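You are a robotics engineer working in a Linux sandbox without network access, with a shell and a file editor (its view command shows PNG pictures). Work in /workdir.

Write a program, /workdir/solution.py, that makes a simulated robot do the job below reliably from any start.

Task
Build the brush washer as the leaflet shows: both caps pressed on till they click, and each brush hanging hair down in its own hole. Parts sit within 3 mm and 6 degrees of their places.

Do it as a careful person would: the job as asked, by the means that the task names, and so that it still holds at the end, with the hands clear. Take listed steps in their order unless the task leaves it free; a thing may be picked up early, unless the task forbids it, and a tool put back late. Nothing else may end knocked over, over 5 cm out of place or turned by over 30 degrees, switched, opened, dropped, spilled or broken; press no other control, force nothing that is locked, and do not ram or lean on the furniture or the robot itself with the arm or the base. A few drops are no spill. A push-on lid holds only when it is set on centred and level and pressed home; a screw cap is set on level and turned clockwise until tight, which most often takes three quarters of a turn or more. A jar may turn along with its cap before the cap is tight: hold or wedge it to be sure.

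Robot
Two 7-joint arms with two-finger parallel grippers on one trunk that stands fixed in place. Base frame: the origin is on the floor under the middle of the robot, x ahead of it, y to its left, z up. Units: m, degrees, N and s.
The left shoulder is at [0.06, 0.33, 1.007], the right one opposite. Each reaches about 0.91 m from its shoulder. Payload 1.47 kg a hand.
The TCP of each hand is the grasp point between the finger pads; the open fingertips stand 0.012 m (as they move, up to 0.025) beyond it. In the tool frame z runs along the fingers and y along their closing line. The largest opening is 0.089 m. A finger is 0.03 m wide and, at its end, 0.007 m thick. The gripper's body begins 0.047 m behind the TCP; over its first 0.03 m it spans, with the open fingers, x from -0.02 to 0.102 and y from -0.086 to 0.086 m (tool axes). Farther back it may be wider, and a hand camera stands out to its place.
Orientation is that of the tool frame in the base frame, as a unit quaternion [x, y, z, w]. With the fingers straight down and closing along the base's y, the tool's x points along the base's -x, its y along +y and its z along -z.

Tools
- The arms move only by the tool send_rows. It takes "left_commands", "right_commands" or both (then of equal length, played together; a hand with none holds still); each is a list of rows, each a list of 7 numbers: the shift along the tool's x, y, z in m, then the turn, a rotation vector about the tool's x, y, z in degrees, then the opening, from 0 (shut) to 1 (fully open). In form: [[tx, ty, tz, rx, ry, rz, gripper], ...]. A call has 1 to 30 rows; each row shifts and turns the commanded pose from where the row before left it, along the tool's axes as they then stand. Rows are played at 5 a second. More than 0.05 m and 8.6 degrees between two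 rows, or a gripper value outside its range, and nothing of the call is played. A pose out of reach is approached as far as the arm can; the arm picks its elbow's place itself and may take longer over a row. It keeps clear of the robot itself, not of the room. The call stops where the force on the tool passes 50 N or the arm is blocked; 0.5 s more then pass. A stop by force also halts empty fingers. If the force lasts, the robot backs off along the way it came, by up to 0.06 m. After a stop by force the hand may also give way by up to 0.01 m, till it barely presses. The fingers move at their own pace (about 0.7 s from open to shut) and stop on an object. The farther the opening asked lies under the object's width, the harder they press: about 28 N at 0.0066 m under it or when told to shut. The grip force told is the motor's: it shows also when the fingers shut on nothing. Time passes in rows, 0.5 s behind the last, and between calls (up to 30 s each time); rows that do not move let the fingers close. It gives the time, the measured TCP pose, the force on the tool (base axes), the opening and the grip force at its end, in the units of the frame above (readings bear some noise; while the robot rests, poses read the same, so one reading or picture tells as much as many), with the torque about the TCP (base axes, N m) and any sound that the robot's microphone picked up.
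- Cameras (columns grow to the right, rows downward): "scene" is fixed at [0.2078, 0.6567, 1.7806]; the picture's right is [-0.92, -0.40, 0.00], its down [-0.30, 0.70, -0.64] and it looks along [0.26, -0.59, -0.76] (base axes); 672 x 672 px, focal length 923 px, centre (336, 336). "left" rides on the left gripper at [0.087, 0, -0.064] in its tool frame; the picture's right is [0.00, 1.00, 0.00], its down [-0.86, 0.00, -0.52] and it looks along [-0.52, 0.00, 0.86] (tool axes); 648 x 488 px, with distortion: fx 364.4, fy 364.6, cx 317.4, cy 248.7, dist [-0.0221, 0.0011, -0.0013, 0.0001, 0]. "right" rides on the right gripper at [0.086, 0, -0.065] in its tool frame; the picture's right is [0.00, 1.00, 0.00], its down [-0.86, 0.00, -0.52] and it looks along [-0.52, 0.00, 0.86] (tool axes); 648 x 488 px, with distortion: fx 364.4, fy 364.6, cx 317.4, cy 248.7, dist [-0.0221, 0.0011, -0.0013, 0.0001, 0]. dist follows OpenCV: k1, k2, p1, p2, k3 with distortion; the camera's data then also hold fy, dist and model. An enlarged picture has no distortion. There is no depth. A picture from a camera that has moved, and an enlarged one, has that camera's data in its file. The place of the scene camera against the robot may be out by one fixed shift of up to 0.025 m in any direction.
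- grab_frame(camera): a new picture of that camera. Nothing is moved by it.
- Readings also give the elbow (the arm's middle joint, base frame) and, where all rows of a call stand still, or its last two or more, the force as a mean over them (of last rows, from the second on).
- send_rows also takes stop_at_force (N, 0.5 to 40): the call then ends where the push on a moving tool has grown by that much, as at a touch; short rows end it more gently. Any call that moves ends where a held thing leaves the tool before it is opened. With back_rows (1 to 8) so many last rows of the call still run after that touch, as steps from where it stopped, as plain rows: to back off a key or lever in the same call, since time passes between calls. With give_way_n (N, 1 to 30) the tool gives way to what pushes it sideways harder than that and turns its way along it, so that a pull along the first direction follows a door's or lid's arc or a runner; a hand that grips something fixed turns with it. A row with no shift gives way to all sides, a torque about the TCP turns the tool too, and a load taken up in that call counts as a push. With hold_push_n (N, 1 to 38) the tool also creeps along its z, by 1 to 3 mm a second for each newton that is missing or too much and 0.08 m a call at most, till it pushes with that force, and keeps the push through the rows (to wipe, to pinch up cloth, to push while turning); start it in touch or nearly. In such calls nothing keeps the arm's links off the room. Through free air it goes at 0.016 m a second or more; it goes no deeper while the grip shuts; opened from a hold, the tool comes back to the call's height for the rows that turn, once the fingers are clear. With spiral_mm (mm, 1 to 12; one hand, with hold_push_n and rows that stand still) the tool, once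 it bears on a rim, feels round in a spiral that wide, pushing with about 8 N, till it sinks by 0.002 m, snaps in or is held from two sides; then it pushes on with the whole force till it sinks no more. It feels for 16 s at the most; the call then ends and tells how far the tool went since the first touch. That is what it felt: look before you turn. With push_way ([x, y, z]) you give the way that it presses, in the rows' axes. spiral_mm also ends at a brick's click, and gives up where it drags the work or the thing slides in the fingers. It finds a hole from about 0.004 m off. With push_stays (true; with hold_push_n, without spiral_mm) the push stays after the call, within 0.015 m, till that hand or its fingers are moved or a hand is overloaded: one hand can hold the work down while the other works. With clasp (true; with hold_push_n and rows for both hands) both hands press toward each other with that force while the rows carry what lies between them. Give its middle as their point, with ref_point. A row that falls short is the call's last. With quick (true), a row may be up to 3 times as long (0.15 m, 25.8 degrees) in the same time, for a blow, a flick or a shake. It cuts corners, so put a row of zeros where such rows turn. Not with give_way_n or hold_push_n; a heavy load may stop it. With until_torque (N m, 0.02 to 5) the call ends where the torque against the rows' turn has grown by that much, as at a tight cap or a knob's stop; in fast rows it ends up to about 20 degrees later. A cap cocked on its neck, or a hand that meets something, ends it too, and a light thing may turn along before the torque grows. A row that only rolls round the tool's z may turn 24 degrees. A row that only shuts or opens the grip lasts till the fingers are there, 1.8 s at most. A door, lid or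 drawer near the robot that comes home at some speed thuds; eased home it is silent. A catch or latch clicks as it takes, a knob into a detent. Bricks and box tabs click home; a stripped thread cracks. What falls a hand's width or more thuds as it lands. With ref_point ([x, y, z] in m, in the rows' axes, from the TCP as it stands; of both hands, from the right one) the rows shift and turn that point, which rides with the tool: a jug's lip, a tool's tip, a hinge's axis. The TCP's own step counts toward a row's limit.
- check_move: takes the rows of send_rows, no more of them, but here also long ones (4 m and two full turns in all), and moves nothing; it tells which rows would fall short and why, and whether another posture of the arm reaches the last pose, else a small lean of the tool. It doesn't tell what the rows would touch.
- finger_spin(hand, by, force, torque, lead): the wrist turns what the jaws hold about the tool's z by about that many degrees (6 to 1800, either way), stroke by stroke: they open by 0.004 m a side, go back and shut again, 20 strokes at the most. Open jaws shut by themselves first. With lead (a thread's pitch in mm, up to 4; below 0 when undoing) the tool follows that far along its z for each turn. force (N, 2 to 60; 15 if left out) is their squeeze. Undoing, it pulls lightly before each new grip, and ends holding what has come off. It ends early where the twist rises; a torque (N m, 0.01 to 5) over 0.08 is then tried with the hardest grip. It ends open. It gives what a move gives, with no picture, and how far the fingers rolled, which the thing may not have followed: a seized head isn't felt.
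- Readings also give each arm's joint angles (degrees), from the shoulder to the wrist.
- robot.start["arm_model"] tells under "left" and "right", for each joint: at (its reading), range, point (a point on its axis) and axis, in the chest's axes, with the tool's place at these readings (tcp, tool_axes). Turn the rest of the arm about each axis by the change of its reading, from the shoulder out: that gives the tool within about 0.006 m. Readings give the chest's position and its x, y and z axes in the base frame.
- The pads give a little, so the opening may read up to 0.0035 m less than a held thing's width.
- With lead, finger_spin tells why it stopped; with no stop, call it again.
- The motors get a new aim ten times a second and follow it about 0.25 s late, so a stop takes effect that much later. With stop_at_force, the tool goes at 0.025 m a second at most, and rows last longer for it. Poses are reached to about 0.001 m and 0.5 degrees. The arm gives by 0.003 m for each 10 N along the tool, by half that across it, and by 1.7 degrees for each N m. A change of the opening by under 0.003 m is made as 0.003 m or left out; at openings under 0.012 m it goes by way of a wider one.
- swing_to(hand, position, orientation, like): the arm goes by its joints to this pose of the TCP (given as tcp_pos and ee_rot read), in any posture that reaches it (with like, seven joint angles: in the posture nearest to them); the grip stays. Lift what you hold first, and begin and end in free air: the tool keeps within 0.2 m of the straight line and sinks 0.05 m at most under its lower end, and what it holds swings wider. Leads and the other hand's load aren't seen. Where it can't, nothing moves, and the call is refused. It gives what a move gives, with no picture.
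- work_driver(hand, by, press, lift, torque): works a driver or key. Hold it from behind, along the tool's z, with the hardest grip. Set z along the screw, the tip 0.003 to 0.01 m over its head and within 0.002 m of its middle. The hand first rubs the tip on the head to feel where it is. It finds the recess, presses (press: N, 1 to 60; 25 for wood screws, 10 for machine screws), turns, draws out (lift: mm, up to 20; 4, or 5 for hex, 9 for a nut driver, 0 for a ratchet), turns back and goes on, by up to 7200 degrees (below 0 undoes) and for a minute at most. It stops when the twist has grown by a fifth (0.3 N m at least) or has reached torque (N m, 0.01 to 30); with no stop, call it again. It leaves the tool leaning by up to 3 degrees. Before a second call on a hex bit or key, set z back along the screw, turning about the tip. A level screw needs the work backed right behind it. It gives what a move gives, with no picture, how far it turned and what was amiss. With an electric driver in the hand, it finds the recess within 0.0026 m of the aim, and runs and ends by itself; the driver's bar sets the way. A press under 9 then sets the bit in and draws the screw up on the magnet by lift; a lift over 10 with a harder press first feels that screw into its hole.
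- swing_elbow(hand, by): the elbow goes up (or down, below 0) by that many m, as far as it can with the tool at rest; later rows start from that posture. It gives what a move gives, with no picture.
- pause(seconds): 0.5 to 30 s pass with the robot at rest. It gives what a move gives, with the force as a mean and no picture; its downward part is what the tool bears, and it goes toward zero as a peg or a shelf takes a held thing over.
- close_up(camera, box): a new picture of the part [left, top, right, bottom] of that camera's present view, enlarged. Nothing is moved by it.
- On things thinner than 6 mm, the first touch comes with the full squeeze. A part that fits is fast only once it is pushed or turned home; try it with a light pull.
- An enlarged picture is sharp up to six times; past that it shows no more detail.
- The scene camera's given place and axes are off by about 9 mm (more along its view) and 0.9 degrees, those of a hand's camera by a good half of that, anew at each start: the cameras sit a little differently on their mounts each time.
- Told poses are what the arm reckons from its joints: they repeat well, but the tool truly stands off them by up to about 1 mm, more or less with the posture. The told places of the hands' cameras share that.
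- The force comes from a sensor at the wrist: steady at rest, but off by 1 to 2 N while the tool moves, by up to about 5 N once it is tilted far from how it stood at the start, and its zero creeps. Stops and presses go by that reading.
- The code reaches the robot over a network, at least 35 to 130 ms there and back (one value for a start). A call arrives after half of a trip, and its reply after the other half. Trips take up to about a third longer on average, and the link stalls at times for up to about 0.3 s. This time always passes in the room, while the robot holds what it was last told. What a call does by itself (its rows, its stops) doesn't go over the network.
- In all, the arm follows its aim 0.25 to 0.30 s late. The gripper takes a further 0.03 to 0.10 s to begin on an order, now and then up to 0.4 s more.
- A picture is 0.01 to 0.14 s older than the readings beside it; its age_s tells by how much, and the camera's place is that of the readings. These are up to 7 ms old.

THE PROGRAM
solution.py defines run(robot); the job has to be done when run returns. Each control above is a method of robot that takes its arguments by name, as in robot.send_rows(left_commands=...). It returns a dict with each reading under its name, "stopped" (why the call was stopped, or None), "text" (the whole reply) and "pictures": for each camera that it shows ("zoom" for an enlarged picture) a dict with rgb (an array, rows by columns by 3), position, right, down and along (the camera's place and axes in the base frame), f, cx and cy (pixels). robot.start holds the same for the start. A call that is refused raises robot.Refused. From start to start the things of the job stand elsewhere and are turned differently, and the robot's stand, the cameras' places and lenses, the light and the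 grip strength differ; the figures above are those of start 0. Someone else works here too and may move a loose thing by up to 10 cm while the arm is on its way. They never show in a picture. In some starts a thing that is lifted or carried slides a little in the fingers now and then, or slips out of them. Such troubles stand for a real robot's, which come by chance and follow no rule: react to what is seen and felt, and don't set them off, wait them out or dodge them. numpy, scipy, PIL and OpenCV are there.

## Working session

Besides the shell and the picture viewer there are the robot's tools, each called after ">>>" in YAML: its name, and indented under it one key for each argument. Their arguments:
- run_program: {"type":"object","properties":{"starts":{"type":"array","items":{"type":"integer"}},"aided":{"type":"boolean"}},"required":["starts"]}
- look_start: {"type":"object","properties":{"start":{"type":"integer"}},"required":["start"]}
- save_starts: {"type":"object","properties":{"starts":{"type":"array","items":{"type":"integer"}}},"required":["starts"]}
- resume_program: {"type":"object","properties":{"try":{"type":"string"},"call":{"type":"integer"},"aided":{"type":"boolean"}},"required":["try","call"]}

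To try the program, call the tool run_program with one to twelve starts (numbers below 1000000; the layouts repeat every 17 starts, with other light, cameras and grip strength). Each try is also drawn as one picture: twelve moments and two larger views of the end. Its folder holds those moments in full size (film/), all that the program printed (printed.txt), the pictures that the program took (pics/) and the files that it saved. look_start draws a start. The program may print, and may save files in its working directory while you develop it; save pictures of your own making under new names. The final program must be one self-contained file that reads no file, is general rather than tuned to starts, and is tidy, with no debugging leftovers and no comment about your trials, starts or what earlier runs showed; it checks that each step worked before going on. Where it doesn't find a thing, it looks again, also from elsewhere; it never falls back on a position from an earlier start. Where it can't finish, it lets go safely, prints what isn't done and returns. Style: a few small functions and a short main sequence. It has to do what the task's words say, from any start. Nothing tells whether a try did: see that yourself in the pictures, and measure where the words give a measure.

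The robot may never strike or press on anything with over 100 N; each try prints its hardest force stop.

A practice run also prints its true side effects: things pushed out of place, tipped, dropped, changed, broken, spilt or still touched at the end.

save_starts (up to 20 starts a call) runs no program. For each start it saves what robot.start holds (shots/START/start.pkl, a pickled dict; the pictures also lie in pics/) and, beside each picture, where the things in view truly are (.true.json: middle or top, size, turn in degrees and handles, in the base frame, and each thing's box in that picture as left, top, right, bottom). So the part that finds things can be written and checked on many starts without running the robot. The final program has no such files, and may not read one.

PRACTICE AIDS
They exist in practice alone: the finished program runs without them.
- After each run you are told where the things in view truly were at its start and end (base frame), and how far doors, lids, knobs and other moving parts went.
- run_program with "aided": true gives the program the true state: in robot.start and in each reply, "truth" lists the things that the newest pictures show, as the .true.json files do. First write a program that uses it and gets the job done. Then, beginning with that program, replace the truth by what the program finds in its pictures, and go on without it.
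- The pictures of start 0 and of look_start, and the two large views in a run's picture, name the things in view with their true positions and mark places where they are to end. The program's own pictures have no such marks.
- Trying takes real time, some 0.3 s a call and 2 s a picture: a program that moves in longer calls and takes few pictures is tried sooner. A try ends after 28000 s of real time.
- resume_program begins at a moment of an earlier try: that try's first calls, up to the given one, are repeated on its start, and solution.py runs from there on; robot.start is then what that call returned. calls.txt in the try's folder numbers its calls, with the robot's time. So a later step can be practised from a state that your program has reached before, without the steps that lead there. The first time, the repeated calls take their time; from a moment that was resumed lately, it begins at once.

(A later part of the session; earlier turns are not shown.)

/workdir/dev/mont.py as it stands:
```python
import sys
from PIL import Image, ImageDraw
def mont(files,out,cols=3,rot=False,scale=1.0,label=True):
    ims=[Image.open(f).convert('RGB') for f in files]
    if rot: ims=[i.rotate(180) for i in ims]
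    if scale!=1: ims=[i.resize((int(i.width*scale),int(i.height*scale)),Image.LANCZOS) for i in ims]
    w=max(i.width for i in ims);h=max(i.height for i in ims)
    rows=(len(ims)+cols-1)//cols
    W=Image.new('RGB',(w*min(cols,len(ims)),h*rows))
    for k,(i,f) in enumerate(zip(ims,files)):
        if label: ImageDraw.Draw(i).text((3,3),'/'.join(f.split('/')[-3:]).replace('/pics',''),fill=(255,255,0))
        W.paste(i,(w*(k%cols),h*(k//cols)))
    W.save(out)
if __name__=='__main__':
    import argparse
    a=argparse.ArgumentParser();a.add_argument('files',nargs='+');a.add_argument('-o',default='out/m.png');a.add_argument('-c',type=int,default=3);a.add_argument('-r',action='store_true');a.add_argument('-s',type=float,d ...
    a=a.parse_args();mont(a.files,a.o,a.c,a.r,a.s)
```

```bash
cd /workdir && cat dev/src/c_see.py dev/src/d_arm.py
```

```text
# ---------------------------------------------------------------- seeing

COMPASS = np.radians(np.arange(0, 180, 15))


class Lens:
    """Where a camera is, and how it maps points to a picture's pixels."""

    def __init__(self, picture, camera):
        self.camera, self.focal = camera, picture["f"]
        self.centre, self.size = np.array([picture["cx"], picture["cy"]]), np.array(picture["rgb"].shape[1::-1])

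    @property
    def eye(self):
        return self.camera[:3, 3]

    def depth(self, points):
        return (points - self.eye) @ self.camera[:3, 2]

    def pixels(self, points):
        local = (points - self.eye) @ self.camera[:3, :3]
        return local[..., :2] / np.maximum(local[..., 2:], 0.01) * self.focal + self.centre

    def shows(self, points, border=4):
        pixels = self.pixels(points)
        return ((pixels > border) & (pixels < self.size - border)).all(-1)


class View(Lens):
    """An undistorted picture, prepared for finding edges and colours."""

    def __init__(self, picture, camera):
        super().__init__(picture, camera)
        self.shade = np.log(cv2.GaussianBlur(picture["rgb"].astype(np.float32), (0, 0), 0.8) + 10)
        self.faint = 3 * np.median(length(np.diff(self.shade, axis=1), axis=2)) + 0.01
        down, right = np.gradient(self.shade, axis=(0, 1))
        grain = ((right + 1j * down) ** 2).sum(2)
        grain /= abs(grain) + self.faint ** 2
        self.grain = cv2.GaussianBlur(np.dstack([grain.real, grain.imag]), (0, 0), 1.2)

    def read(self, layer, points, shifts=np.zeros((1, 3))):
        """A layer's values at the points (columns) under each shift (rows); zero outside the picture."""
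        if not len(shifts) or not len(points):
            return np.zeros((len(shifts), len(points), *layer.shape[2:]))
        if len(shifts) > 30000:
            return np.vstack([self.read(layer, points, half) for half in np.array_split(shifts, 2)])
        x, y, z = (np.float32((points - self.eye) @ axis) + np.float32(shifts @ axis)[:, None]
                   for axis in self.camera[:3, :3].T)
        scale = float(self.focal) / np.maximum(z, 0.01)
        return cv2.remap(layer, x * scale + float(self.centre[0]), y * scale + float(self.centre[1]), cv2.INTER_LINEAR)

    def likeness(self, colour):
        """How well each pixel matches the colour, whatever the light."""
        shade = np.log(np.float32(colour) + 10)
        light = (self.shade - shade).mean(2)
        tint = length(self.shade - shade - light[..., None], axis=2)
        return np.exp(-(light / 0.6) ** 4 - (tint / (0.2 + 0.3 * shade.std())) ** 4)

    def sample(self, pixels):
        grid = pixels.astype(np.float32).reshape(len(pixels), -1, 2)
        found = cv2.remap(self.shade, grid, None, cv2.INTER_LINEAR, borderMode=cv2.BORDER_REPLICATE)
        return found.reshape(*pixels.shape[:-1], 3)


def in_sight(points, lens, bodies):
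    """Which points are in the picture and hidden by none of the bodies."""
    seen, ways, far = lens.shows(points), unit(lens.eye - points), length(lens.eye - points, axis=1)
    for body in bodies:
        rays, gone = np.flatnonzero(seen), np.full(len(points), 0.6 * MM)
        for least in np.geomspace(0.2 * MM, 0.01, 40):
            free = body.distance(points[rays] + ways[rays] * gone[rays, None])
            seen[rays] = free > -0.12 * MM
            gone[rays] += np.maximum(free, least)
            rays = rays[seen[rays] & (gone[rays] < far[rays])]
            if not len(rays):
                break
    return seen


def outline(body, view, others, spacing=7):
    """The body's edge points and tangents that the view shows, so many pixels apart, in its own frame."""
    step = spacing * length(body.points - view.eye, axis=1).min() / view.focal
    points, tangents = body.shape.edges(put(inverse(body.pose), view.eye), step)
    keep = in_sight(put(body.pose, points), view, [body, *others])
    return points[keep], tangents[keep]


def match(view, points, tangents, reach):
    """For each edge point: its normal across the line of sight, the gap (m) to the picture's edge, a weight."""
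    pixels = view.pixels(points)
    along = unit(view.pixels(points + tangents * 1e-4) - pixels)
    across = along[:, ::-1] * (1, -1)
    steps = np.arange(-np.ceil(reach) - 2, np.ceil(reach) + 3)
    grid = (pixels[:, None, None] + across[:, None, None] * steps[:, None, None]
            + along[:, None, None] * np.arange(-2, 3)[:, None])
    profile = view.sample(grid).mean(2)
    slope = length(profile[:, 2:] - profile[:, :-2], axis=2) / 2
    before, here, after, steps = slope[:, :-2], slope[:, 1:-1], slope[:, 2:], steps[2:-2]
    strength = np.where((here >= before) & (here > after), here ** 2 / (here ** 2 + view.faint ** 2), 0)
    offsets = steps + 0.5 * (after - before) / np.maximum(2 * here - before - after, 1e-6)
    merit = strength * np.exp(-2 * np.minimum(offsets / reach, 3) ** 2)
    best = np.arange(len(points)), merit.argmax(1)
    normals = unit(np.cross(tangents, points - view.eye))
    pixels_per_metre = ((view.pixels(points + normals * 1e-4) - pixels) * across).sum(1) / 1e-4
    return normals, np.clip(offsets[best], -reach - 1, reach + 1) / pixels_per_metre, merit[best]


def fit(body, view, others, slack, pivot=None, reaches=(5, 4, 3, 3, 2, 2)):
    """Shifts and turns the body (slack: mm and degrees along the base's axes) onto the picture's edges.

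    Returns the share of its edges that the picture then shows, in the direction where that is least."""
    slack = np.r_[np.array(slack[:3]) * MM, np.radians(slack[3:])] + 1e-7
    anchor = np.zeros(3) if pivot is None else put(inverse(body.pose), pivot)
    own_points, own_tangents = outline(body, view, others)
    if len(own_points) < 12:
        return 0
    total = np.zeros(6)
    for reach in reaches:
        points, pivot = put(body.pose, own_points), put(body.pose, anchor)
        normals, gaps, weights = match(view, points, own_tangents @ body.pose[:3, :3].T, reach)
        rows = np.hstack([normals, np.cross(points - pivot, normals)])
        noise = np.hypot(0.5 * view.depth(points) / view.focal, 0.1 * MM)
        weighted = rows.T * weights / noise ** 2 * 30 / len(points)
        step = np.linalg.solve(weighted @ rows + np.diag(slack ** -2), weighted @ gaps - total / slack ** 2)
        body.pose, total = moved(body.pose, step[:3], np.degrees(step[3:]), pivot), total + step
    shares = (normals @ view.camera[:3, :2] @ [np.cos(COMPASS), np.sin(COMPASS)]) ** 4 + 1e-6
    return (weights @ shares / shares.sum(0)).min()


def grid(view, point, reach, pitch, axes=np.eye(3)):
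    """Shifts in the plane of the first two axes, so many pixels apart."""
    step = pitch * view.depth(point) / view.focal
    steps = np.arange(-(reach // step), reach // step + 1) * step
    return np.stack(np.meshgrid(steps, steps), -1).reshape(-1, 2) @ axes[:, :2].T


def scan(thing, view, others, frames, shifts, paint=None):
    """Tries the thing in each frame under each shift. Returns each shift's best score and frame."""
    points, tangents = (values[::len(values) // 120 + 1] for values in outline(thing, view, others))
    scores = np.zeros((len(frames), len(shifts)))
    for score, frame in zip(scores, frames):
        score[:] = 1 if paint is None else view.read(paint, replace(thing, pose=frame).spots, shifts).mean(1)
        score[score < 0.6] = 0
        u, v = unit(view.pixels(put(frame, points + tangents * 1e-4)) - view.pixels(put(frame, points))).T
        grain = view.read(view.grain, put(frame, points), shifts[score > 0])
        score[score > 0] *= np.tensordot(grain, np.float32([v * v - u * u, -2 * u * v]).T) / max(len(u), 1)
    return scores.max(0), np.array(frames)[scores.argmax(0)]


@dataclass
class Play:
    """How a thing may differ from its guessed pose: what is tried, and the slack of the fit."""
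    slack: tuple
    turns: tuple
    lifts: tuple = (0,)


YAWS = [(0, 0, angle) for angle in (0, -1.5, 1.5, -3, 3)]
RESTING = Play((5, 5, 0, 0, 0, 5), YAWS)
STANDING = Play((5, 5, 0, 2, 2, 0), list(product((0, -2, 2), (0, -2, 2), (0,))))
LEANING = Play((0.4, 0.4, 0.3, 2, 2, 0), YAWS[:1])
FREE = Play((8, 8, 8, 1.5, 1.5, 3), YAWS, range(-24, 25, 4))
HELD = Play((4, 0.7, 3, 0.5, 5, 0.5), [(0, angle, 0) for angle in (0, -2, 2, -4, 4, -7, 7)])


def locate(thing, view, others, reach=12 * MM, play=None):
    """Finds a thing near its pose. Returns it at the new pose, and how well that fits."""
    if play is None:
        play = RESTING if thing.shape is not POST or thing.pose[2, 2] < 0.9 else LEANING if thing.built else STANDING
    for reach in (reach, 5 * MM):
        pivot, plane = (10 * MM * UP, view.camera[:3, :3]) if play is HELD else (thing.spots[0], np.eye(3))
        frames = [moved(thing.pose, lift * MM * UP, turned, pivot) for lift, turned in product(play.lifts, play.turns)]
        shifts = grid(view, thing.spots[0], reach, 2.5, plane)
        scores, frames = scan(thing, view, others, frames, shifts)
        best = np.argmax(scores * (1 - 0.1 * length(shifts, axis=1) / reach))
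        frame, pivot = moved(frames[best], shifts[best]), pivot + shifts[best]
        if play is LEANING:
            frame, pivot = moved(thing.pose, 0, np.degrees(np.cross(UP, shifts[best]) / 0.15)), thing.pose[:3, 3]
        thing = replace(thing, pose=frame)
        score = fit(thing, view, others, play.slack, pivot)
    return thing, score


def search(thing, view, others, floor):
    """Looks for a resting thing in the whole view. Returns the likely finds, the best first."""
    finds, paint = [], view.likeness(thing.colour)
    for frame, yaws in thing.rests:
        trial = replace(thing, pose=frame)
        trial.pose = moved(frame, (*(view.eye - trial.spots[0])[:2], TABLE + 3 * MM))
        pivot = trial.spots[0]
        shifts = grid(view, pivot, 0.45, 2)
        shifts = shifts[view.read(paint, pivot[None], shifts)[:, 0] > 0.5]
        scores, frames = scan(trial, view, [], [moved(trial.pose, 0, (0, 0, yaw), pivot) for yaw in yaws], shifts, paint)
        for _ in range(6 if len(shifts) else 0):
            best = scores.argmax()
            lift = floor(pivot + shifts[best]) - TABLE - 3 * MM
            guess = replace(thing, pose=moved(frames[best], shifts[best] + lift * UP))
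            if in_sight(guess.spots, view, others).mean() > 0.5:
                finds.append(locate(guess, view, others, reach=5 * MM))
            scores[length(shifts - shifts[best], axis=1) < 0.015] = 0
    return [find for find, score in sorted(finds, key=lambda find: -find[1]) if score > 0.2]


# ---------------------------------------------------------------- an arm

WIDE = 0.0888
REACH = 0.645
HOME_JOINTS = [-126.3, 73.8, 137.7, 137.3, -55.3, 77.9, 24.9]


class Mishap(Exception):
    """A step that did not work."""


def camera_pose(picture):
    axes = np.column_stack([picture["right"], picture["down"], picture["along"]])
    return pose(picture["position"], Rotation.from_matrix(axes).as_matrix())


class Arm:
    def __init__(self, robot, side):
        self.robot, self.side, self.reading = robot, side, robot.start
        sign = 1 if side == "left" else -1
        self.shoulder = np.array(robot.start["chest position"]) + (0.06, 0.33 * sign, 0)
        self.home = pose(self.shoulder + (0.36, 0.12 * sign, 0.093), leaning(0, 31))
        self.sample = robot.start["pictures"][side]
        self.mount, self.mount_error = inverse(self.tool) @ camera_pose(self.sample), np.eye(4)
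        self.opening, self.load = WIDE, None

    def sense(self, name):
        return np.array(self.reading[f"{self.side}_{name}"])

    @property
    def tool(self):
        return pose(self.sense("tcp_pos"), Rotation.from_quat(self.sense("ee_rot")).as_matrix())

    def bodies(self, tool):
        """The hand and what it holds, with the tool at this pose."""
        if self.load is None:
            return [Body(hand_shape(self.opening), tool)]
        return [Body(hand_shape(self.load.width), tool), replace(self.load, pose=tool @ self.load.pose)]

    def stretch(self, tool):
        """How far the arm has to reach for this pose."""
        wrist = (put(tool, (0, 0, -0.247)) - self.shoulder) @ tool[:3, :3]
        return np.hypot(wrist[2], length(wrist[:2]) - 0.076)

    def strain(self, tool):
        """How awkward this pose is for the arm."""
        easy = leaning(bearing(tool[:3, 3] - self.shoulder), 0)
        twist = np.degrees(np.arccos(np.clip(tool[:3, 1] @ easy[:, 1], -1, 1)))
        return (max(self.stretch(tool) - 0.59, 0) / 0.015) ** 2 + (twist / 40) ** 2 + (tool[2, 1] / 0.04) ** 2

    def drawn_in(self, tool):
        """The pose, moved toward the shoulder till it is well within reach."""
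        while self.stretch(tool) > REACH - 0.01:
            tool = moved(tool, 0.004 * unit((self.shoulder - tool[:3, 3]) * (1, 1, 0.3)))
        return tool

    def rows(self, poses):
        steps = [inverse(a) @ b for a, b in pairwise(poses)]
        return [[*step[:3, 3].tolist(), *angles(step).tolist(), self.opening / WIDE] for step in steps]

    def can_pass(self, *stops):
        reply = self.robot.check_move(**{f"{self.side}_commands": self.rows([self.tool, *stops])})
        return not any("fall short" in key for key in reply)

    def send(self, rows, **options):
        """Plays the rows. Returns whether they ran to their end."""
        for first in range(0, len(rows), 30):
            self.reading = self.robot.send_rows(**{f"{self.side}_commands": rows[first:first + 30]}, **options)
            if self.load and self.sense("grip_width") < self.load.width - 0.006:
                lost, self.load = self.load, None
                lost.pose = self.tool @ lost.pose
                raise Mishap(f"the {lost.name} slipped out of the fingers")
            if self.reading["stopped"]:
                return False
        return True

    def go(self, *stops, pace=0.04):
        poses = [self.tool] + [step for leg in pairwise([self.tool, *stops]) for step in between(*leg, pace)[1:]]
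        if not self.send(self.rows(poses)):
            raise Mishap(f"the {self.side} arm was stopped: {self.reading['stopped']}")

    def toward(self, tool, point):
        """The present pose, shifted so that a point of the load, or else the TCP, is where that pose has it."""
        point = put(self.load.pose, point) if self.load else np.zeros(3)
        return moved(self.tool, put(tool, point) - put(self.tool, point))

    def sink(self, tool, steps, point=(0, 0, 0)):
        """Comes down to a pose in short steps (mm), each of which takes out the sideways error."""
        for step in steps:
            self.go(self.toward(raised(tool, step * MM), point))

    def feel(self, tool, point=(0, 0, 0), force=4):
        """Goes toward a pose till the hand meets something. Returns whether it got there."""
        return self.send(self.rows(between(self.tool, self.toward(tool, point), 0.005)), stop_at_force=force)

    def set_fingers(self, opening):
        self.opening = opening
        self.send(self.rows([self.tool] * 2))

    def swing(self, joints):
        model = self.robot.start["arm_model"][self.side]
        tool = pose(model["tcp"], np.transpose(model["tool_axes"]))
        for angle, at, point, axis in reversed(list(zip(joints, model["at"], model["point"], model["axis"]))):
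            tool = moved(tool, 0, (angle - at) * unit(np.array(axis)), np.array(point))
        place, axes = tool[:3, 3] + self.robot.start["chest position"], Rotation.from_matrix(tool[:3, :3])
        self.reading = self.robot.swing_to(hand=self.side, position=place.tolist(), like=joints.tolist(),
                                           orientation=axes.as_quat().tolist())

    def unwind(self):
        """Brings the joints to the posture from which every move begins, in stages if need be."""
        for stages in (1, 3):
            if abs(self.sense("joint angles") - HOME_JOINTS).max() > 15:
                with suppress(self.robot.Refused):
                    for joints in np.linspace(self.sense("joint angles"), HOME_JOINTS, stages + 1)[1:]:
                        self.swing(joints)

    def over(self, point, distance, heading=0, tilt=31):
        """The tool pose from which the camera looks at a point."""
        axes = leaning(bearing(point - self.shoulder) + heading, tilt)
        return self.drawn_in(pose(point - axes @ put(self.mount, distance * UP), axes))

    def lens(self, tool):
        return Lens(self.sample, tool @ self.mount @ self.mount_error)

    def vantage(self, tool, points):
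        """The pose nearest to this one from which the camera sees the points past the hand and its load."""
        shifts = np.array(list(product(np.linspace(-0.2, 0, 11), np.linspace(-0.2, 0.2, 21), (0, 0.04))))
        for shift in sorted(shifts, key=length):
            trial = moved(tool, shift)
            lens = self.lens(trial)
            if (self.stretch(trial) < REACH - 0.01 and lens.shows(points, 60).all()
                    and in_sight(points, lens, self.bodies(trial)).all()):
                return trial
        raise Mishap(f"the {self.side} camera has no clear view")

    def look(self, points=None, margin=0.02):
        """A new picture: the whole view, or enlarged round some points."""
        self.reading = self.robot.pause(seconds=0.5)
        lens = self.lens(self.tool)
        middle = half = lens.size / 2
        if points is not None:
            pixels = np.clip(lens.pixels(points), 0, lens.size)
            scale = lens.focal / max(lens.depth(points).mean(), 0.03)
            wanted = np.maximum(np.ptp(pixels, axis=0) / 2 + margin * scale, 0.04 * scale)
            half = half * np.clip((wanted / half).max(), 0.2, 1)
            middle = np.clip((pixels.min(0) + pixels.max(0)) / 2, half, lens.size - half)
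        box = np.r_[middle - half, middle + half].round().astype(int).tolist()
        picture = self.robot.close_up(camera=self.side, box=box)["pictures"]["zoom"]
        return View(picture, camera_pose(picture) @ self.mount_error)
```

```bash
cd /workdir && cat dev/src/e_job.py; cat dev/harness.py; cat dev/mk.sh dev/lg.sh dev/sum.py dev/res.py dev/ed.py
```

```text
# ---------------------------------------------------------------- the bench: what is where, and the way there

GOOD = 0.35


class Bench:
    def __init__(self, robot):
        self.arms = [Arm(robot, "left"), Arm(robot, "right")]
        self.base, self.trays, self.parts = kit()

    def things(self, but=None):
        """All whose pose is known and that no hand holds."""
        held = [arm.load for arm in self.arms]
        return [thing for thing in (self.base, *self.trays, *self.parts)
                if thing.pose is not None and thing is not but and thing not in held]

    def floor(self, point):
        decks = [(self.base, 12 * MM)] + [(tray, 4 * MM) for tray in self.trays]
        return TABLE + max([0] + [deck for thing, deck in decks if thing.pose is not None
                                  and (abs(put(inverse(thing.pose), point)) < thing.shape.points.max(0))[:2].all()])

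    def update(self, thing, frame):
        if thing is self.base:
            for part in self.parts:
                if part.built:
                    part.pose = frame @ inverse(thing.pose) @ part.pose
        thing.pose = frame

    def place(self, part):
        return self.base.pose @ part.seat

    def travel(self, arm, goal, margin=0.02):
        """Goes up, across and down, as high as it takes to pass everything."""
        start, things = arm.tool, self.things()
        for height in max(start[2, 3], goal[2, 3]) + np.arange(0, 0.3, 0.015):
            ends = [arm.drawn_in(raised(end, height - end[2, 3])) for end in (start, goal)]
            if all(gaps([*arm.bodies(tool), Body(CAMERA, tool)], things).min() > margin
                   for tool in between(*ends, 0.03, 15)):
                return arm.go(*ends, goal)
        raise Mishap(f"the {arm.side} arm has no free way")

    def go_home(self, arm):
        self.travel(arm, arm.home)
        arm.unwind()

    def sight(self, arm, thing, guess=None, points=None):
        """Takes a close look at where a thing should be. Returns whether it is there."""
        stands = thing.shape is POST and thing.built
        guess = replace(thing, pose=self.place(thing)) if stands else guess or thing
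        view = arm.look(guess.points if points is None else points)
        others = arm.bodies(arm.tool) + self.things(but=thing)
        found, score = locate(guess, view, others, 0.006 if stands else 0.012)
        if score > GOOD:
            self.update(thing, found.pose)
        return score > GOOD

    def find(self, arm, things, near, confirm=sight):
        """Looks for things round a point, and then from other places over the table."""
        spots = sorted(product((0.48, 0.64), np.linspace(-0.44, 0.44, 5), (TABLE,)), key=lambda spot: length(spot - near))
        for spot in [near, *(spot for spot in np.array(spots) if abs(spot - arm.shoulder)[1] < 0.6)]:
            self.travel(arm, arm.over(np.array([*spot[:2], TABLE]), 0.42))
            view, hand, missing = arm.look(), arm.bodies(arm.tool), []
            for thing in things:
                floor = self.floor if isinstance(thing, Part) else lambda point: TABLE
                finds = search(thing, view, hand + self.things(but=thing), floor)
                if not any(confirm(self, arm, thing, find) for find in finds[:3]):
                    missing.append(thing)
            things = missing
            if not things:
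                return
        raise Mishap(f"the {things[0].name} is nowhere to be seen")


def calibrate(bench, arm, base, guess):
    """Works out how the camera sits on the hand, from views of the base. Returns whether they agree."""
    seen = []
    for heading, tilt in ((0, 31), (40, 40), (-40, 40)):
        bench.travel(arm, arm.over(guess.pose[:3, 3], 0.32, heading, tilt))
        view = arm.look(guess.points, 0.03)
        found, score = locate(guess, view, arm.bodies(arm.tool), 0.02, FREE)
        if score < GOOD:
            return False
        fit(found, view, arm.bodies(arm.tool), FREE.slack)
        seen.append((view.camera @ inverse(arm.mount_error), inverse(view.camera) @ found.pose))

    def solution(x):
        return pose(x[:3] * MM, turn(*x[3:6])), pose((*x[6:8] * MM, TABLE), turn(0, 0, x[8]))

    def misfit(x):
        error, true = solution(x)
        misses = [inverse(true) @ camera @ error @ relative for camera, relative in seen]
        return np.r_[x[:3] / (4, 4, 8), x[3:6] / 0.5,
                     np.ravel([np.r_[miss[:3, 3] / (0.5 * MM), angles(miss) / (0.2, 0.2, 0.12)] for miss in misses])]

    best = least_squares(misfit, np.r_[np.zeros(6), guess.pose[:2, 3] / MM, bearing(guess.pose[:, 0])])
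    if abs(best.fun).max() > 6:
        return False
    arm.mount_error, base.pose = solution(best.x)
    return True


# ---------------------------------------------------------------- moving a part

def crowding(bench, part, tool):
    """How close the open hand comes to other things on its way down to this pose."""
    hand, things = [hand_shape(part.opening), CAMERA], bench.things(but=part)
    near = np.concatenate([gaps([Body(shape, raised(tool, up)) for shape in hand], things) for up in (0, 0.025)])
    return np.exp(-near.clip(-0.01) / (3 * MM)).sum() / 10 + 100 * (near.min() < -1 * MM)


def easiest(bench, arm, part, grip, frame, turns, above):
    """The costs of holding a part in this frame, for the best of its turns."""
    tools = [frame @ turned @ inverse(grip) for turned in turns]
    costs = [(max(arm.strain(tool), arm.strain(raised(tool, above))), index) for index, tool in enumerate(tools)
             if max(arm.stretch(tool), arm.stretch(raised(tool, above))) < REACH and tool[2, 2] < 0.1]
    return [(cost + crowding(bench, part, tools[index]), turns[index], tools[index])
            for cost, index in sorted(costs)[:6] if cost < 40]


def plan(bench, part):
    """Chooses the arm, the grip, and how the hand is turned when it takes the part and when it sets it."""
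    options, turns = [], [turned @ roll for turned in part.symmetry for roll in part.rolls]
    for arm, (rank, grip) in product(bench.arms, enumerate(part.grips)):
        takes = easiest(bench, arm, part, grip, part.pose, turns, 0.02)
        sets = easiest(bench, arm, part, grip, bench.place(part), part.symmetry, part.stroke + 0.005) if takes else []
        options += [(a + b + rank + (length(angles(goal @ inverse(start))) / 70) ** 2, arm, grip, take, put_on, start, goal)
                    for (a, take, start), (b, put_on, goal) in product(takes, sets)]
    options = sorted((option for option in options if option[0] < 100), key=lambda option: option[0])[:12]
    for cost, arm, grip, take, put_on, start, goal in options[part.misses:] + options[:part.misses]:
        high = [arm.drawn_in(raised(tool, 0.1)) for tool in (start, goal)]
        if arm.can_pass(high[0], start, *high, goal):
            part.seat = part.seat @ put_on
            return arm, grip, take
    raise Mishap(f"no hand can reach the {part.name}")


def pick(bench, arm, part, grip, take):
    def grasp(height=0):
        return raised(part.pose @ take @ inverse(grip), height)

    bench.travel(arm, arm.drawn_in(grasp(0.1)))
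    if not bench.sight(arm, part):
        raise Mishap(f"the {part.name} is no longer where it was")
    arm.opening = part.opening
    arm.go(arm.drawn_in(grasp(0.07)), grasp(0.03))
    if not bench.sight(arm, part):
        raise Mishap(f"the {part.name} is no longer where it was")
    arm.go(grasp(0.024))
    arm.sink(grasp(0.018), [0])
    part.misses += 1
    if not arm.feel(grasp()):
        if arm.tool[2, 3] > grasp(2 * MM)[2, 3]:
            raise Mishap(f"the fingers do not get down to the {part.name}")
        arm.go(raised(arm.tool, 0.7 * MM))
    arm.set_fingers(0)
    if abs(arm.sense("grip_width") - part.width) > 0.004:
        raise Mishap(f"the fingers missed the {part.name}")
    part.misses -= 1
    held = inverse(arm.tool) @ grasp() @ grip
    part.origin, arm.load = arm.tool @ held, part
    part.pose = moved(held, (0, -put(held, put(inverse(grip), (0, 0, 0.01)))[1], 0))
    arm.go(raised(arm.tool, 0.02), pace=0.015)


def measure_grip(arm):
    """Looks at how the part sits between the fingers."""
    part = arm.load
    view = arm.look(arm.bodies(arm.tool)[1].points, 0.01)
    view.camera = inverse(arm.tool) @ view.camera
    found, score = locate(part, view, arm.bodies(pose())[:1], 6 * MM, HELD)
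    if score > GOOD:
        part.pose = found.pose


def aim(bench, arm, mouth):
    """Looks at what takes this point of the held part. Returns how far that is from where it should be."""
    part = arm.load
    for _ in range(2):
        frame = raised(bench.place(part), part.stroke)
        point = put(frame, mouth)
        taker = min(part.on, key=lambda thing: length(thing.pose[:2, 3] - point[:2]))
        ring = point + [put(turned, (part.shape.points[:, 1].max() + 0.006, 0, 0)) for turned in spins(45)]
        bench.travel(arm, arm.vantage(raised(frame, 0.025) @ inverse(part.pose), np.vstack([point, ring])))
        if bench.sight(arm, taker, points=ring if taker.shape is POST else point + (ring - point) * 2):
            return 0 * point if taker is bench.base else put(taker.pose @ inverse(bench.place(taker)), point) - point
        bench.find(arm, [bench.base], bench.base.pose[:3, 3])
    raise Mishap(f"the {taker.name} is not in its place")


def enter(bench, arm, nudge):
    """Brings the held part onto what takes it, mouth by mouth. Returns whether it went down to its place."""
    part = arm.load
    offsets = [aim(bench, arm, mouth) * (1, 1, 0) + nudge for mouth in part.mouths]
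    measure_grip(arm)
    place = bench.place(part)
    tipped = place @ pose(axes=turn(0, 3 * np.sign(part.mouths[0][0]), 0))
    for mouth, offset in zip(part.mouths, offsets):
        tool = moved(tipped, put(place, mouth) - put(tipped, mouth) + offset + part.stroke * UP) @ inverse(part.pose)
        if mouth is part.mouths[0]:
            bench.travel(arm, raised(tool, 0.012), margin=0.005)
        arm.sink(tool, (8, 5, 2) if mouth is part.mouths[0] else (3, 2), mouth)
        if not arm.feel(raised(tool, -min(0.006, part.stroke / 2)), mouth):
            return False
    tool = moved(place, offsets[0] * (part.on[0].shape is not POST)) @ inverse(part.pose)
    if part.on[0].shape is POST:
        arm.go(raised(tool, arm.tool[2, 3] - tool[2, 3]))
    arm.feel(raised(tool, -0.004))
    return arm.tool[2, 3] - tool[2, 3] < 0.004


def insert(bench, arm):
    for nudge in ((0, 0), (0, 0), (1.3, 0), (-1.3, 0), (0, 1.3), (0, -1.3)):
        if enter(bench, arm, np.array([*nudge, 0]) * MM):
            return
        arm.go(raised(arm.tool, 0.03), pace=0.01)
    raise Mishap(f"the {arm.load.name} does not go in")


def release(bench, arm):
    part, arm.load = arm.load, None
    part.pose = arm.tool @ part.pose
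    arm.set_fingers(part.opening)
    arm.go(raised(arm.tool, 0.02), arm.drawn_in(raised(arm.tool, 0.075)))
    arm.set_fingers(WIDE)


def press(bench, arm, cap):
    """Pushes a cap down with the shut fingertips till it clicks."""
    arm.set_fingers(0)
    tool = pose(put(cap.pose, (0, 0, 0.016)), arm.tool[:3, :3]) @ pose(-FINGERTIP)
    arm.go(raised(tool, 0.02), raised(tool, 0.01))
    arm.feel(raised(tool, -0.004))
    tool = moved(tool, bench.place(cap)[:3, 3] - cap.pose[:3, 3])
    clicked = False
    for _ in range(16):
        arm.go(raised(tool, arm.tool[2, 3] - tool[2, 3] - 0.004))
        clicked = "snap" in arm.reading["text"] or "click" in arm.reading["text"]
        if clicked or arm.sense("force")[2] > 42:
            break
    for _ in range(8):
        if arm.sense("force")[2] > 4:
            arm.go(raised(tool, arm.tool[2, 3] - tool[2, 3] + min(arm.sense("force")[2] / 1200, 0.012)))
    arm.go(arm.drawn_in(raised(arm.tool, 0.06)))
    arm.set_fingers(WIDE)
    return clicked


FINGERTIP = np.array([-0.015, 0, 0.025])


def assemble(bench, part):
    arm, grip, take = plan(bench, part)
    pick(bench, arm, part, grip, take)
    insert(bench, arm)
    release(bench, arm)
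    part.built, part.pose = True, bench.place(part)
    bench.sight(arm, part)
    if part.shape is CAP and not press(bench, arm, part):
        raise Mishap("the cap does not click")
    bench.go_home(arm)


def let_go(bench):
    """Puts back what a hand still holds, and brings both hands home."""
    for arm in bench.arms:
        if arm.load:
            tool = arm.load.origin @ inverse(arm.load.pose)
            bench.travel(arm, raised(tool, 0.03), margin=0.005)
            arm.sink(tool, (24, 20))
            arm.feel(tool)
            release(bench, arm)
        if length(arm.tool[:3, 3] - arm.home[:3, 3]) > 0.01:
            arm.set_fingers(max(arm.opening, arm.sense("grip_width") + 0.01).clip(0, WIDE))
            arm.go(arm.drawn_in(raised(arm.tool, max(1 - arm.tool[2, 3], 0))))
            arm.set_fingers(WIDE)
            bench.go_home(arm)


def survey(bench):
    for arm in bench.arms:
        arm.unwind()
    for arm, tray, side in zip(bench.arms, bench.trays, (1, -1)):
        if bench.base.pose is None or not calibrate(bench, arm, bench.base, bench.base):
            bench.find(arm, [bench.base], np.array([0.6, 0, TABLE]), calibrate)
        parts = [part for part in bench.parts if (part.shape in (RAIL, BRUSH)) == (side < 0)]
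        bench.find(arm, [tray], bench.base.pose[:3, 3] + (0, 0.26 * side, 0))
        bench.find(arm, parts, tray.pose[:3, 3])
        bench.go_home(arm)


def build(bench, part):
    for _ in range(4):
        try:
            return assemble(bench, part)
        except Mishap as mishap:
            print(f"Trying again: {mishap}.")
        let_go(bench)
        near, part.pose, part.built = part.pose[:3, 3], None, False
        arm = min(bench.arms, key=lambda arm: length(arm.shoulder - near))
        bench.find(arm, [part], near)
        bench.go_home(arm)
    raise Mishap(f"the {part.name} could not be put on")


def run(robot):
    bench = Bench(robot)
    try:
        survey(bench)
        for part in bench.parts:
            build(bench, part)
    except (Mishap, robot.Refused) as problem:
        print(f"Stopped: {problem}. Not done:", ", ".join(part.name for part in bench.parts if not part.built))
        let_go(bench)


# ======== dev harness
import time as _t, traceback as _tb, pickle as _pk, os as _os
np.set_printoptions(precision=1, suppress=True, linewidth=220)
_S = dict(n=0, truth=None, t0=_t.time(), clock=0)
_NM = {'base': 'washer base', 'pot': 'rinsing pot', 'sieve': 'pot sieve', 'post': 'washer post', 'cap': 'post cap', 'rail': 'brush rail'}
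def LOG(*a):
    with open('log2.txt', 'a') as f: print(f"[{_S['n']} {_S['clock']:.0f}s]", *a, file=f)
class _Robot:
    def __init__(s, r): s.r = r; s.start = r.start; s.Refused = r.Refused
    def __getattr__(s, name):
        def call(**kw):
            try: r = getattr(s.r, name)(**kw)
            except s.Refused as e: LOG('REFUSED', name, str(e)[:150]); raise
            _S['n'] += 1; _S['clock'] = r.get('clock', _S['clock'])
            if r.get('truth'): _S['truth'] = r['truth']
            extra = [l for l in r['text'].split('\n') if not l.startswith(("left_", "right_", "chest", "clock", "truth")) and 'joints allow' not in l and l.strip()]
            if name in ('send_rows', 'swing_to'):
                h = kw.get('hand') or ('left' if 'left_commands' in kw else 'right')
                LOG('   ', name[:4], h[0], len(kw.get(h + '_commands', [])), np.array(r[h + '_tcp_pos']) * 1e3, 'F', r[h + '_force'], 'w', round(r[h + '_grip_width'] * 1e3, 1), round(r[h + '_finger_force']), 'q', np.round(r[h + '_joint angles']).astype(int).tolist() if len(kw.get(h + '_commands', [0] * 9)) > 6 else '', *[e[:200] for e in extra])
            elif name == 'check_move': LOG('    check', r['text'][:200])
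            return r
        return call
def _err(thing):
    if not _S['truth']: return ''
    h = {'base': 28, 'pot': 56, 'sieve': 74, 'post': 159, 'cap': 16, 'rail': 10, 'tray': 18}.get(thing.name, 174)
    c = put(thing.pose, (0, 0, h * MM / 2)); T = [t for t in _S['truth'] if t['name'].endswith(_NM.get(thing.name, thing.name))]
    if not T: return ''
    t = min(T, key=lambda t: length(t['centre'] - c)); return f"err {(c - t['centre']) * 1e3} tilt {t['tilt']}"
_view0 = View.__init__
def _vinit(s, picture, camera): _view0(s, picture, camera); s.rgb = picture['rgb']; s.picture = picture
View.__init__ = _vinit
_locate0, _search0 = locate, search
def _draw(view, b, others, name):
    im = view.rgb.astype(np.float32); im = (255 * (im / max(np.percentile(im, 98), 1)).clip(0, 1) ** .7).astype(np.uint8)
    P, T = outline(b, view, others)
    if len(P):
        P = put(b.pose, P); n, g, w = match(view, P, T @ b.pose[:3, :3].T, 2)
        for p, k in zip(view.pixels(P), w): cv2.circle(im, tuple((p * 16).astype(int).tolist()), 18, (int(255 * (1 - k)), int(255 * k), 0), -1, cv2.LINE_AA, 4)
    cv2.putText(im, name, (5, 20), 0, .7, (255, 255, 0), 2); cv2.imwrite('v' + name.replace(' ', '_') + '.jpg', im[..., ::-1])
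def _lite(b): return dict(blocks=b.shape.blocks, solids=b.shape.solids, pose=b.pose.copy(), name=getattr(b, 'name', 'hand'))
def locate(thing, view, others, *a, **k):
    found, score = _locate0(thing, view, others, *a, **k); reach = a[0] if a else .012; a = a[1:]
    if not _S.get('quiet'):
        d = (put(found.pose, (0, 0, 0)) - put(thing.pose, (0, 0, 0))) * 1e3
        LOG('  held' if (a and a[0] is HELD) else '  see', thing.name, f'{score:.2f}', 'at', found.pose[:3, 3] * 1e3, 'moved', d, angles(found.pose @ inverse(thing.pose)), _err(replace(found, pose=_S['tool'] @ found.pose) if (a and a[0] is HELD) else found))
        _draw(view, found, others, f"{_S['n']:03d} {thing.name}")
        with open('fits.pkl', 'ab') as f: _pk.dump(dict(n=_S['n'], pic=dict(view.picture, rgb=cv2.imencode('.png', view.rgb)[1]), camera=view.camera, thing=_lite(thing), found=found.pose, score=score, truth=_S['truth'], tool=_S['tool'], others=[_lite(o) for o in others], play='HELD' if a and a[0] is HELD else 'FREE' if a and a[0] is FREE else None, reach=reach, built=getattr(thing, 'built', False)), f)
    return found, score
def search(thing, *a):
    _S['quiet'] = True; t = _t.time(); r = _search0(thing, *a); _S['quiet'] = False
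    LOG('  search', thing.name, f'{_t.time() - t:.1f}s', *[f.pose[:3, 3] * 1e3 for f in r]); return r
_look0 = Arm.look
def _look(s, *a): v = _look0(s, *a); _S['tool'] = s.tool; return v
Arm.look = _look
_plan0 = plan
def plan(bench, part, *a):
    t = _t.time(); r = _plan0(bench, part, *a); arm, grip, take = r[:3]
    A, B = part.pose @ take @ inverse(grip), bench.place(part) @ inverse(grip)
    LOG('PLAN', part.name, arm.side, 'grip', [i for i, g in enumerate(part.grips) if g is grip], *[f'head {bearing(T[:3, 1]) + 90:.0f} roll {T[2, 1]:.2f} ext {arm.stretch(T):.3f} crowd {crowding(bench, part, T):.1f};' for T in (A, B)], f'{_t.time() - t:.1f}s'); return r
_cal0 = calibrate
def calibrate(bench, arm, *a):
    ok = _cal0(bench, arm, *a)
    LOG('CAL', *((arm.mount_error[:3, 3] * 1e3, angles(arm.mount_error).round(2).tolist(), bench.base.pose[:3, 3] * 1e3, _err(bench.base), 'res', round(abs(_S['ls'].fun).max(), 1)) if ok else ['failed', _S['ls'].fun if 'ls' in _S else ''])); return ok
_ls0 = least_squares
def least_squares(*a): _S['ls'] = _ls0(*a); return _S['ls']
def _minit(s, *a): Exception.__init__(s, *a); LOG('MISHAP', *a)
Mishap.__init__ = _minit
_asm0, _survey0, _RESUME = assemble, survey, None
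def assemble(bench, part, *a):
    if _RESUME and part.built: return
    _pk.dump(dict(things=[(t.pose, getattr(t, 'seat', None), getattr(t, 'built', None)) for t in (bench.base, *bench.trays, *bench.parts)], arms=[(a.mount, a.mount_error) for a in bench.arms]), open(f"state{_S['n']}.pkl", 'wb'))
    LOG('=====', part.name); return _asm0(bench, part, *a)
def survey(bench):
    if not _RESUME: return _survey0(bench)
    for t, (p, s, b) in zip((bench.base, *bench.trays, *bench.parts), _RESUME['things']): t.pose, t.seat, t.built = p, s, b
    for a, (m, e) in zip(bench.arms, _RESUME['arms']): a.mount, a.mount_error = m, e
_run0 = run
def run(robot):
    if _RESUME:
        robot.start = dict(robot.pause(seconds=.5), arm_model=_RESUME['arm_model'], pictures={h: robot.grab_frame(camera=h)['pictures'][h] for h in ('left', 'right')}); _S['n'] = _RESUME['n'] + 3
    try: _run0(_Robot(robot))
    except Exception: LOG(_tb.format_exc()); print(_tb.format_exc()[-150:])
    LOG('END real', round(_t.time() - _S['t0']), 'cpu', round(_t.process_time()))
#!/bin/bash
# mk.sh [final]
cd /workdir
if [ "$1" = final ]; then cat dev/src/*.py > solution.py; else cat dev/src/*.py dev/harness.py $1 > solution.py; fi
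python3 -c "import ast;ast.parse(open('solution.py').read())" && python3 -c "import solution" && wc -l solution.py
#!/bin/bash
# lg.sh run [from-call] [all]
f=$(ls -d /workdir/runs/$1*/ | head -1)log2.txt
awk -v n=${2:-0} '{ if (match($0,/^\[[0-9]+/)) k=substr($0,2,RLENGTH-1)+0; if (k>=n) print }' $f | if [ -z "$3" ]; then grep -v "     s[ew][ni][dn] . [0-9]* .*\(q \|\]\)$" | grep -v "search\|check every"; else cat; fi | sed 's/the force on the tool changed by as much as was asked.*//; s/  */ /g' | cut -c1-${W:-170}
"""sum.py RUN: mishaps, weak scores, end offsets"""
import sys,glob,re,numpy as np
for d in sorted(glob.glob(f'/workdir/runs/{sys.argv[1]}*/'),key=lambda d:int(re.findall(r'\d+',d)[-1])):
    L=open(d+'log2.txt').read().split('\n'); s=int(re.findall(r'\d+',d)[-1]); out=[]
    for l in L:
        if 'MISHAP' in l or 'REFUSED' in l or 'Error' in l or 'thud' in l or 'CAL failed' in l or 'FINAL' in l: out.append(re.sub(r' +',' ',re.sub(r'send.*heard','heard',l))[:150])
    print(f'{s} (L{s%17})',L[-2][:40]); [print('    ',o) for o in out]
"""res.py RUN STATE [CALL extra.py]"""
import sys,glob,pickle,base64,subprocess
run,n=sys.argv[1],int(sys.argv[2])
d=pickle.load(open(glob.glob(f'/workdir/runs/{run}*/state{n}.pkl')[0],'rb')); d['n']=int(sys.argv[3]) if len(sys.argv)>3 else n
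d['arm_model']=pickle.load(open('/workdir/shots/0/start.pkl','rb'))['arm_model']
extra=open(sys.argv[4]).read() if len(sys.argv)>4 else ''
open('/workdir/dev/_res.py','w').write(f"\nimport base64\n_RESUME=_pk.loads(base64.b64decode({base64.b64encode(pickle.dumps(d))!r}))\n"+extra)
subprocess.run(['/workdir/dev/mk.sh','dev/_res.py'])
def sub(p,*pairs):
    p=p if '/' in p else '/workdir/dev/src/'+dict(a='a_geo',b='b_parts',c='c_see',d='d_arm',e='e_job')[p]+'.py'
    s=open(p).read()
    for a,b in pairs:
        assert s.count(a)==1,(p,a,s.count(a))
        s=s.replace(a,b)
    open(p,'w').write(s)
def cut(p,a,b,new):
    p=p if '/' in p else '/workdir/dev/src/'+dict(a='a_geo',b='b_parts',c='c_see',d='d_arm',e='e_job')[p]+'.py'
    s=open(p).read(); i=s.index(a); j=s.index(b,i) if b else len(s)
    open(p,'w').write(s[:i]+new+s[j:])
```

```bash
cd /workdir && python3 dev/sum.py 024; ls runs/024_start102 | head -80; cat runs/024_start102/printed.txt
```

```text
100 (L15) [385 510s] END real 664 cpu 28
101 (L16) [409 511s] END real 672 cpu 31
     [133 167s] MISHAP the post is no longer where it was
102 (L0) [261 338s] END real 419 cpu 33
     [191 245s] MISHAP the rail is no longer where it was
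     [223 281s] MISHAP the rail is no longer where it was
     [237 302s] MISHAP the rail is no longer where it was
     [251 323s] MISHAP the rail is no longer where it was
     [261 338s] MISHAP the rail could not be put on
103 (L1) [400 504s] END real 662 cpu 31
     [97 121s] MISHAP the sieve is no longer where it was
104 (L2) [384 520s] END real 697 cpu 28
105 (L3) [383 492s] END real 645 cpu 30
106 (L4) [405 534s] END real 704 cpu 29
     [265 340s] MISHAP the cap is no longer where it was
107 (L5) [423 552s] END real 709 cpu 32
     [221 279s] MISHAP the cap is no longer where it was
     [354 450s] MISHAP the fingers missed the teal brush
108 (L6) [403 528s] END real 681 cpu 30
     [221 272s] MISHAP the cap is no longer where it was
109 (L7) [382 475s] END real 630 cpu 28
110 (L8) [384 483s] END real 642 cpu 29
111 (L9) [409 509s] END real 693 cpu 29
calls.txt
film
film.png
fits.pkl
log2.txt
pics
printed.txt
solution.py
state128.pkl
state158.pkl
state187.pkl
state219.pkl
state233.pkl
state247.pkl
state70.pkl
state99.pkl
v008_base.jpg
v011_base.jpg
v014_base.jpg
v019_tray.jpg
v024_pot.jpg
v026_sieve.jpg
v028_post.jpg
v030_post.jpg
v032_cap.jpg
v034_cap.jpg
v038_base.jpg
v041_base.jpg
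v044_base.jpg
v049_tray.jpg
v054_rail.jpg
v059_rail.jpg
v061_teal_brush.jpg
v066_orange_brush.jpg
v068_pink_brush.jpg
v074_pot.jpg
v077_pot.jpg
v085_base.jpg
v087_pot.jpg
v098_pot.jpg
v103_sieve.jpg
v106_sieve.jpg
v114_pot.jpg
v116_sieve.jpg
v127_sieve.jpg
v132_post.jpg
v135_post.jpg
v143_base.jpg
v145_post.jpg
v156_post.jpg
v162_post.jpg
v165_post.jpg
v173_base.jpg
v175_post.jpg
v186_post.jpg
v191_rail.jpg
v200_rail.jpg
v202_rail.jpg
v204_rail.jpg
v209_rail.jpg
v211_rail.jpg
v213_rail.jpg
v218_rail.jpg
v223_rail.jpg
v232_rail.jpg
v237_rail.jpg
v246_rail.jpg
v251_rail.jpg
v260_rail.jpg
Trying again: the rail is no longer where it was.
Trying again: the rail is no longer where it was.
Trying again: the rail is no longer where it was.
Trying again: the rail is no longer where it was.
Stopped: the rail could not be put on. Not done: rail, cap, cap, orange brush, teal brush, pink brush
```

```bash
cd /workdir && dev/lg.sh 024_start102 45 | grep -i "rail" ; python3 dev/mont.py runs/024_start102/v{054,059,191,202,223,237}_rail.jpg -c 3 -s 0.8 -o out/a.png
```

```text
[54 73s] see rail 0.25 at [707. 91.4 760. ] moved [ 1.6 -0.4 0. ] [ 0. -0. 0.] err [ 40. 413.4 -4. ] tilt 0
[59 80s] see rail 0.39 at [ 663.9 -323.6 760. ] moved [0.6 0.2 0. ] [-0. -0. -0.1] err [-3.1 -1.6 -4. ] tilt 0
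[187 239s] ===== rail
[188 239s] PLAN rail right grip [0] head 86 roll 0.00 ext 0.527 crowd 0.6; head 89 roll -0.00 ext 0.582 crowd 0.0; 0.9s
[191 245s] see rail 0.27 at [ 665.3 -322.9 760. ] moved [1.5 0.7 0. ] [-0. 0. 0.] err [-1.7 -0.9 -4. ] tilt 0
[191 245s] MISHAP the rail is no longer where it was
[200 257s] see rail 0.34 at [ 667. -320. 760.] moved [-0.1 0.1 0. ] [ 0. -0. 0.] err [ 0. 2. -4.] tilt 0
[202 259s] see rail 0.34 at [ 667. -319.9 760. ] moved [ -1. -13.9 0. ] [ 0. -0. 0.] err [ 0. 2.1 -4. ] tilt 0
[204 260s] see rail 0.24 at [ 666.1 -334. 760. ] moved [0.2 4.8 0. ] [-0. 0. 0.1] err [ -0.9 -12. -4. ] tilt 0
[209 265s] see rail 0.24 at [ 666.5 -321.4 760. ] moved [-0.1 -0.3 0. ] [-0. -0. 0.] err [-0.5 0.6 -4. ] tilt 0
[211 266s] see rail 0.23 at [ 666.5 -321.5 760. ] moved [ -0.9 -14.4 0. ] [-0. -0. -0.1] err [-0.5 0.5 -4. ] tilt 0
[213 267s] see rail 0.18 at [ 665.6 -335.6 760. ] moved [0. 1.4 0. ] [-0. -0. 0.] err [ -1.4 -13.6 -4. ] tilt 0
[218 273s] see rail 0.39 at [ 668.6 -319.7 760. ] moved [-0.2 -0.2 0. ] [0. 0. 0.] err [ 1.6 2.3 -4. ] tilt 0
[219 275s] ===== rail
[220 275s] PLAN rail right grip [0] head 86 roll -0.00 ext 0.531 crowd 0.5; head 89 roll -0.00 ext 0.582 crowd 0.0; 0.8s
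[223 281s] see rail 0.29 at [ 665.1 -323.3 760. ] moved [-3.5 -3.6 0. ] [-0. 0. -0.] err [-1.9 -1.3 -4. ] tilt 0
[223 281s] MISHAP the rail is no longer where it was
[232 294s] see rail 0.35 at [ 667. -319.6 760. ] moved [-0.3 0.1 0. ] [ 0. -0. 0.1] err [-0. 2.4 -4. ] tilt 0
[233 296s] ===== rail
[234 296s] PLAN rail right grip [0] head 86 roll -0.00 ext 0.529 crowd 0.5; head 89 roll -0.00 ext 0.582 crowd 0.0; 0.9s
[237 302s] see rail 0.29 at [ 665.1 -323.6 760. ] moved [-1.9 -4. 0. ] [-0. 0. 0.] err [-1.9 -1.6 -4. ] tilt 0
[237 302s] MISHAP the rail is no longer where it was
[246 314s] see rail 0.35 at [ 667.2 -319.6 760. ] moved [-0.1 0.1 0. ] [ 0. -0. 0.] err [ 0.2 2.4 -4. ] tilt 0
[247 317s] ===== rail
[248 317s] PLAN rail right grip [0] head 86 roll 0.00 ext 0.530 crowd 0.5; head 89 roll -0.00 ext 0.582 crowd 0.0; 0.8s
[251 323s] see rail 0.30 at [ 665.1 -323.2 760. ] moved [-2.1 -3.6 0. ] [-0. 0. 0.] err [-1.9 -1.2 -4. ] tilt 0
[251 323s] MISHAP the rail is no longer where it was
[260 335s] see rail 0.35 at [ 666.8 -319.9 760. ] moved [-0.2 0.2 0. ] [ 0. -0. 0.] err [-0.2 2.1 -4. ] tilt 0
[261 338s] MISHAP the rail could not be put on
```

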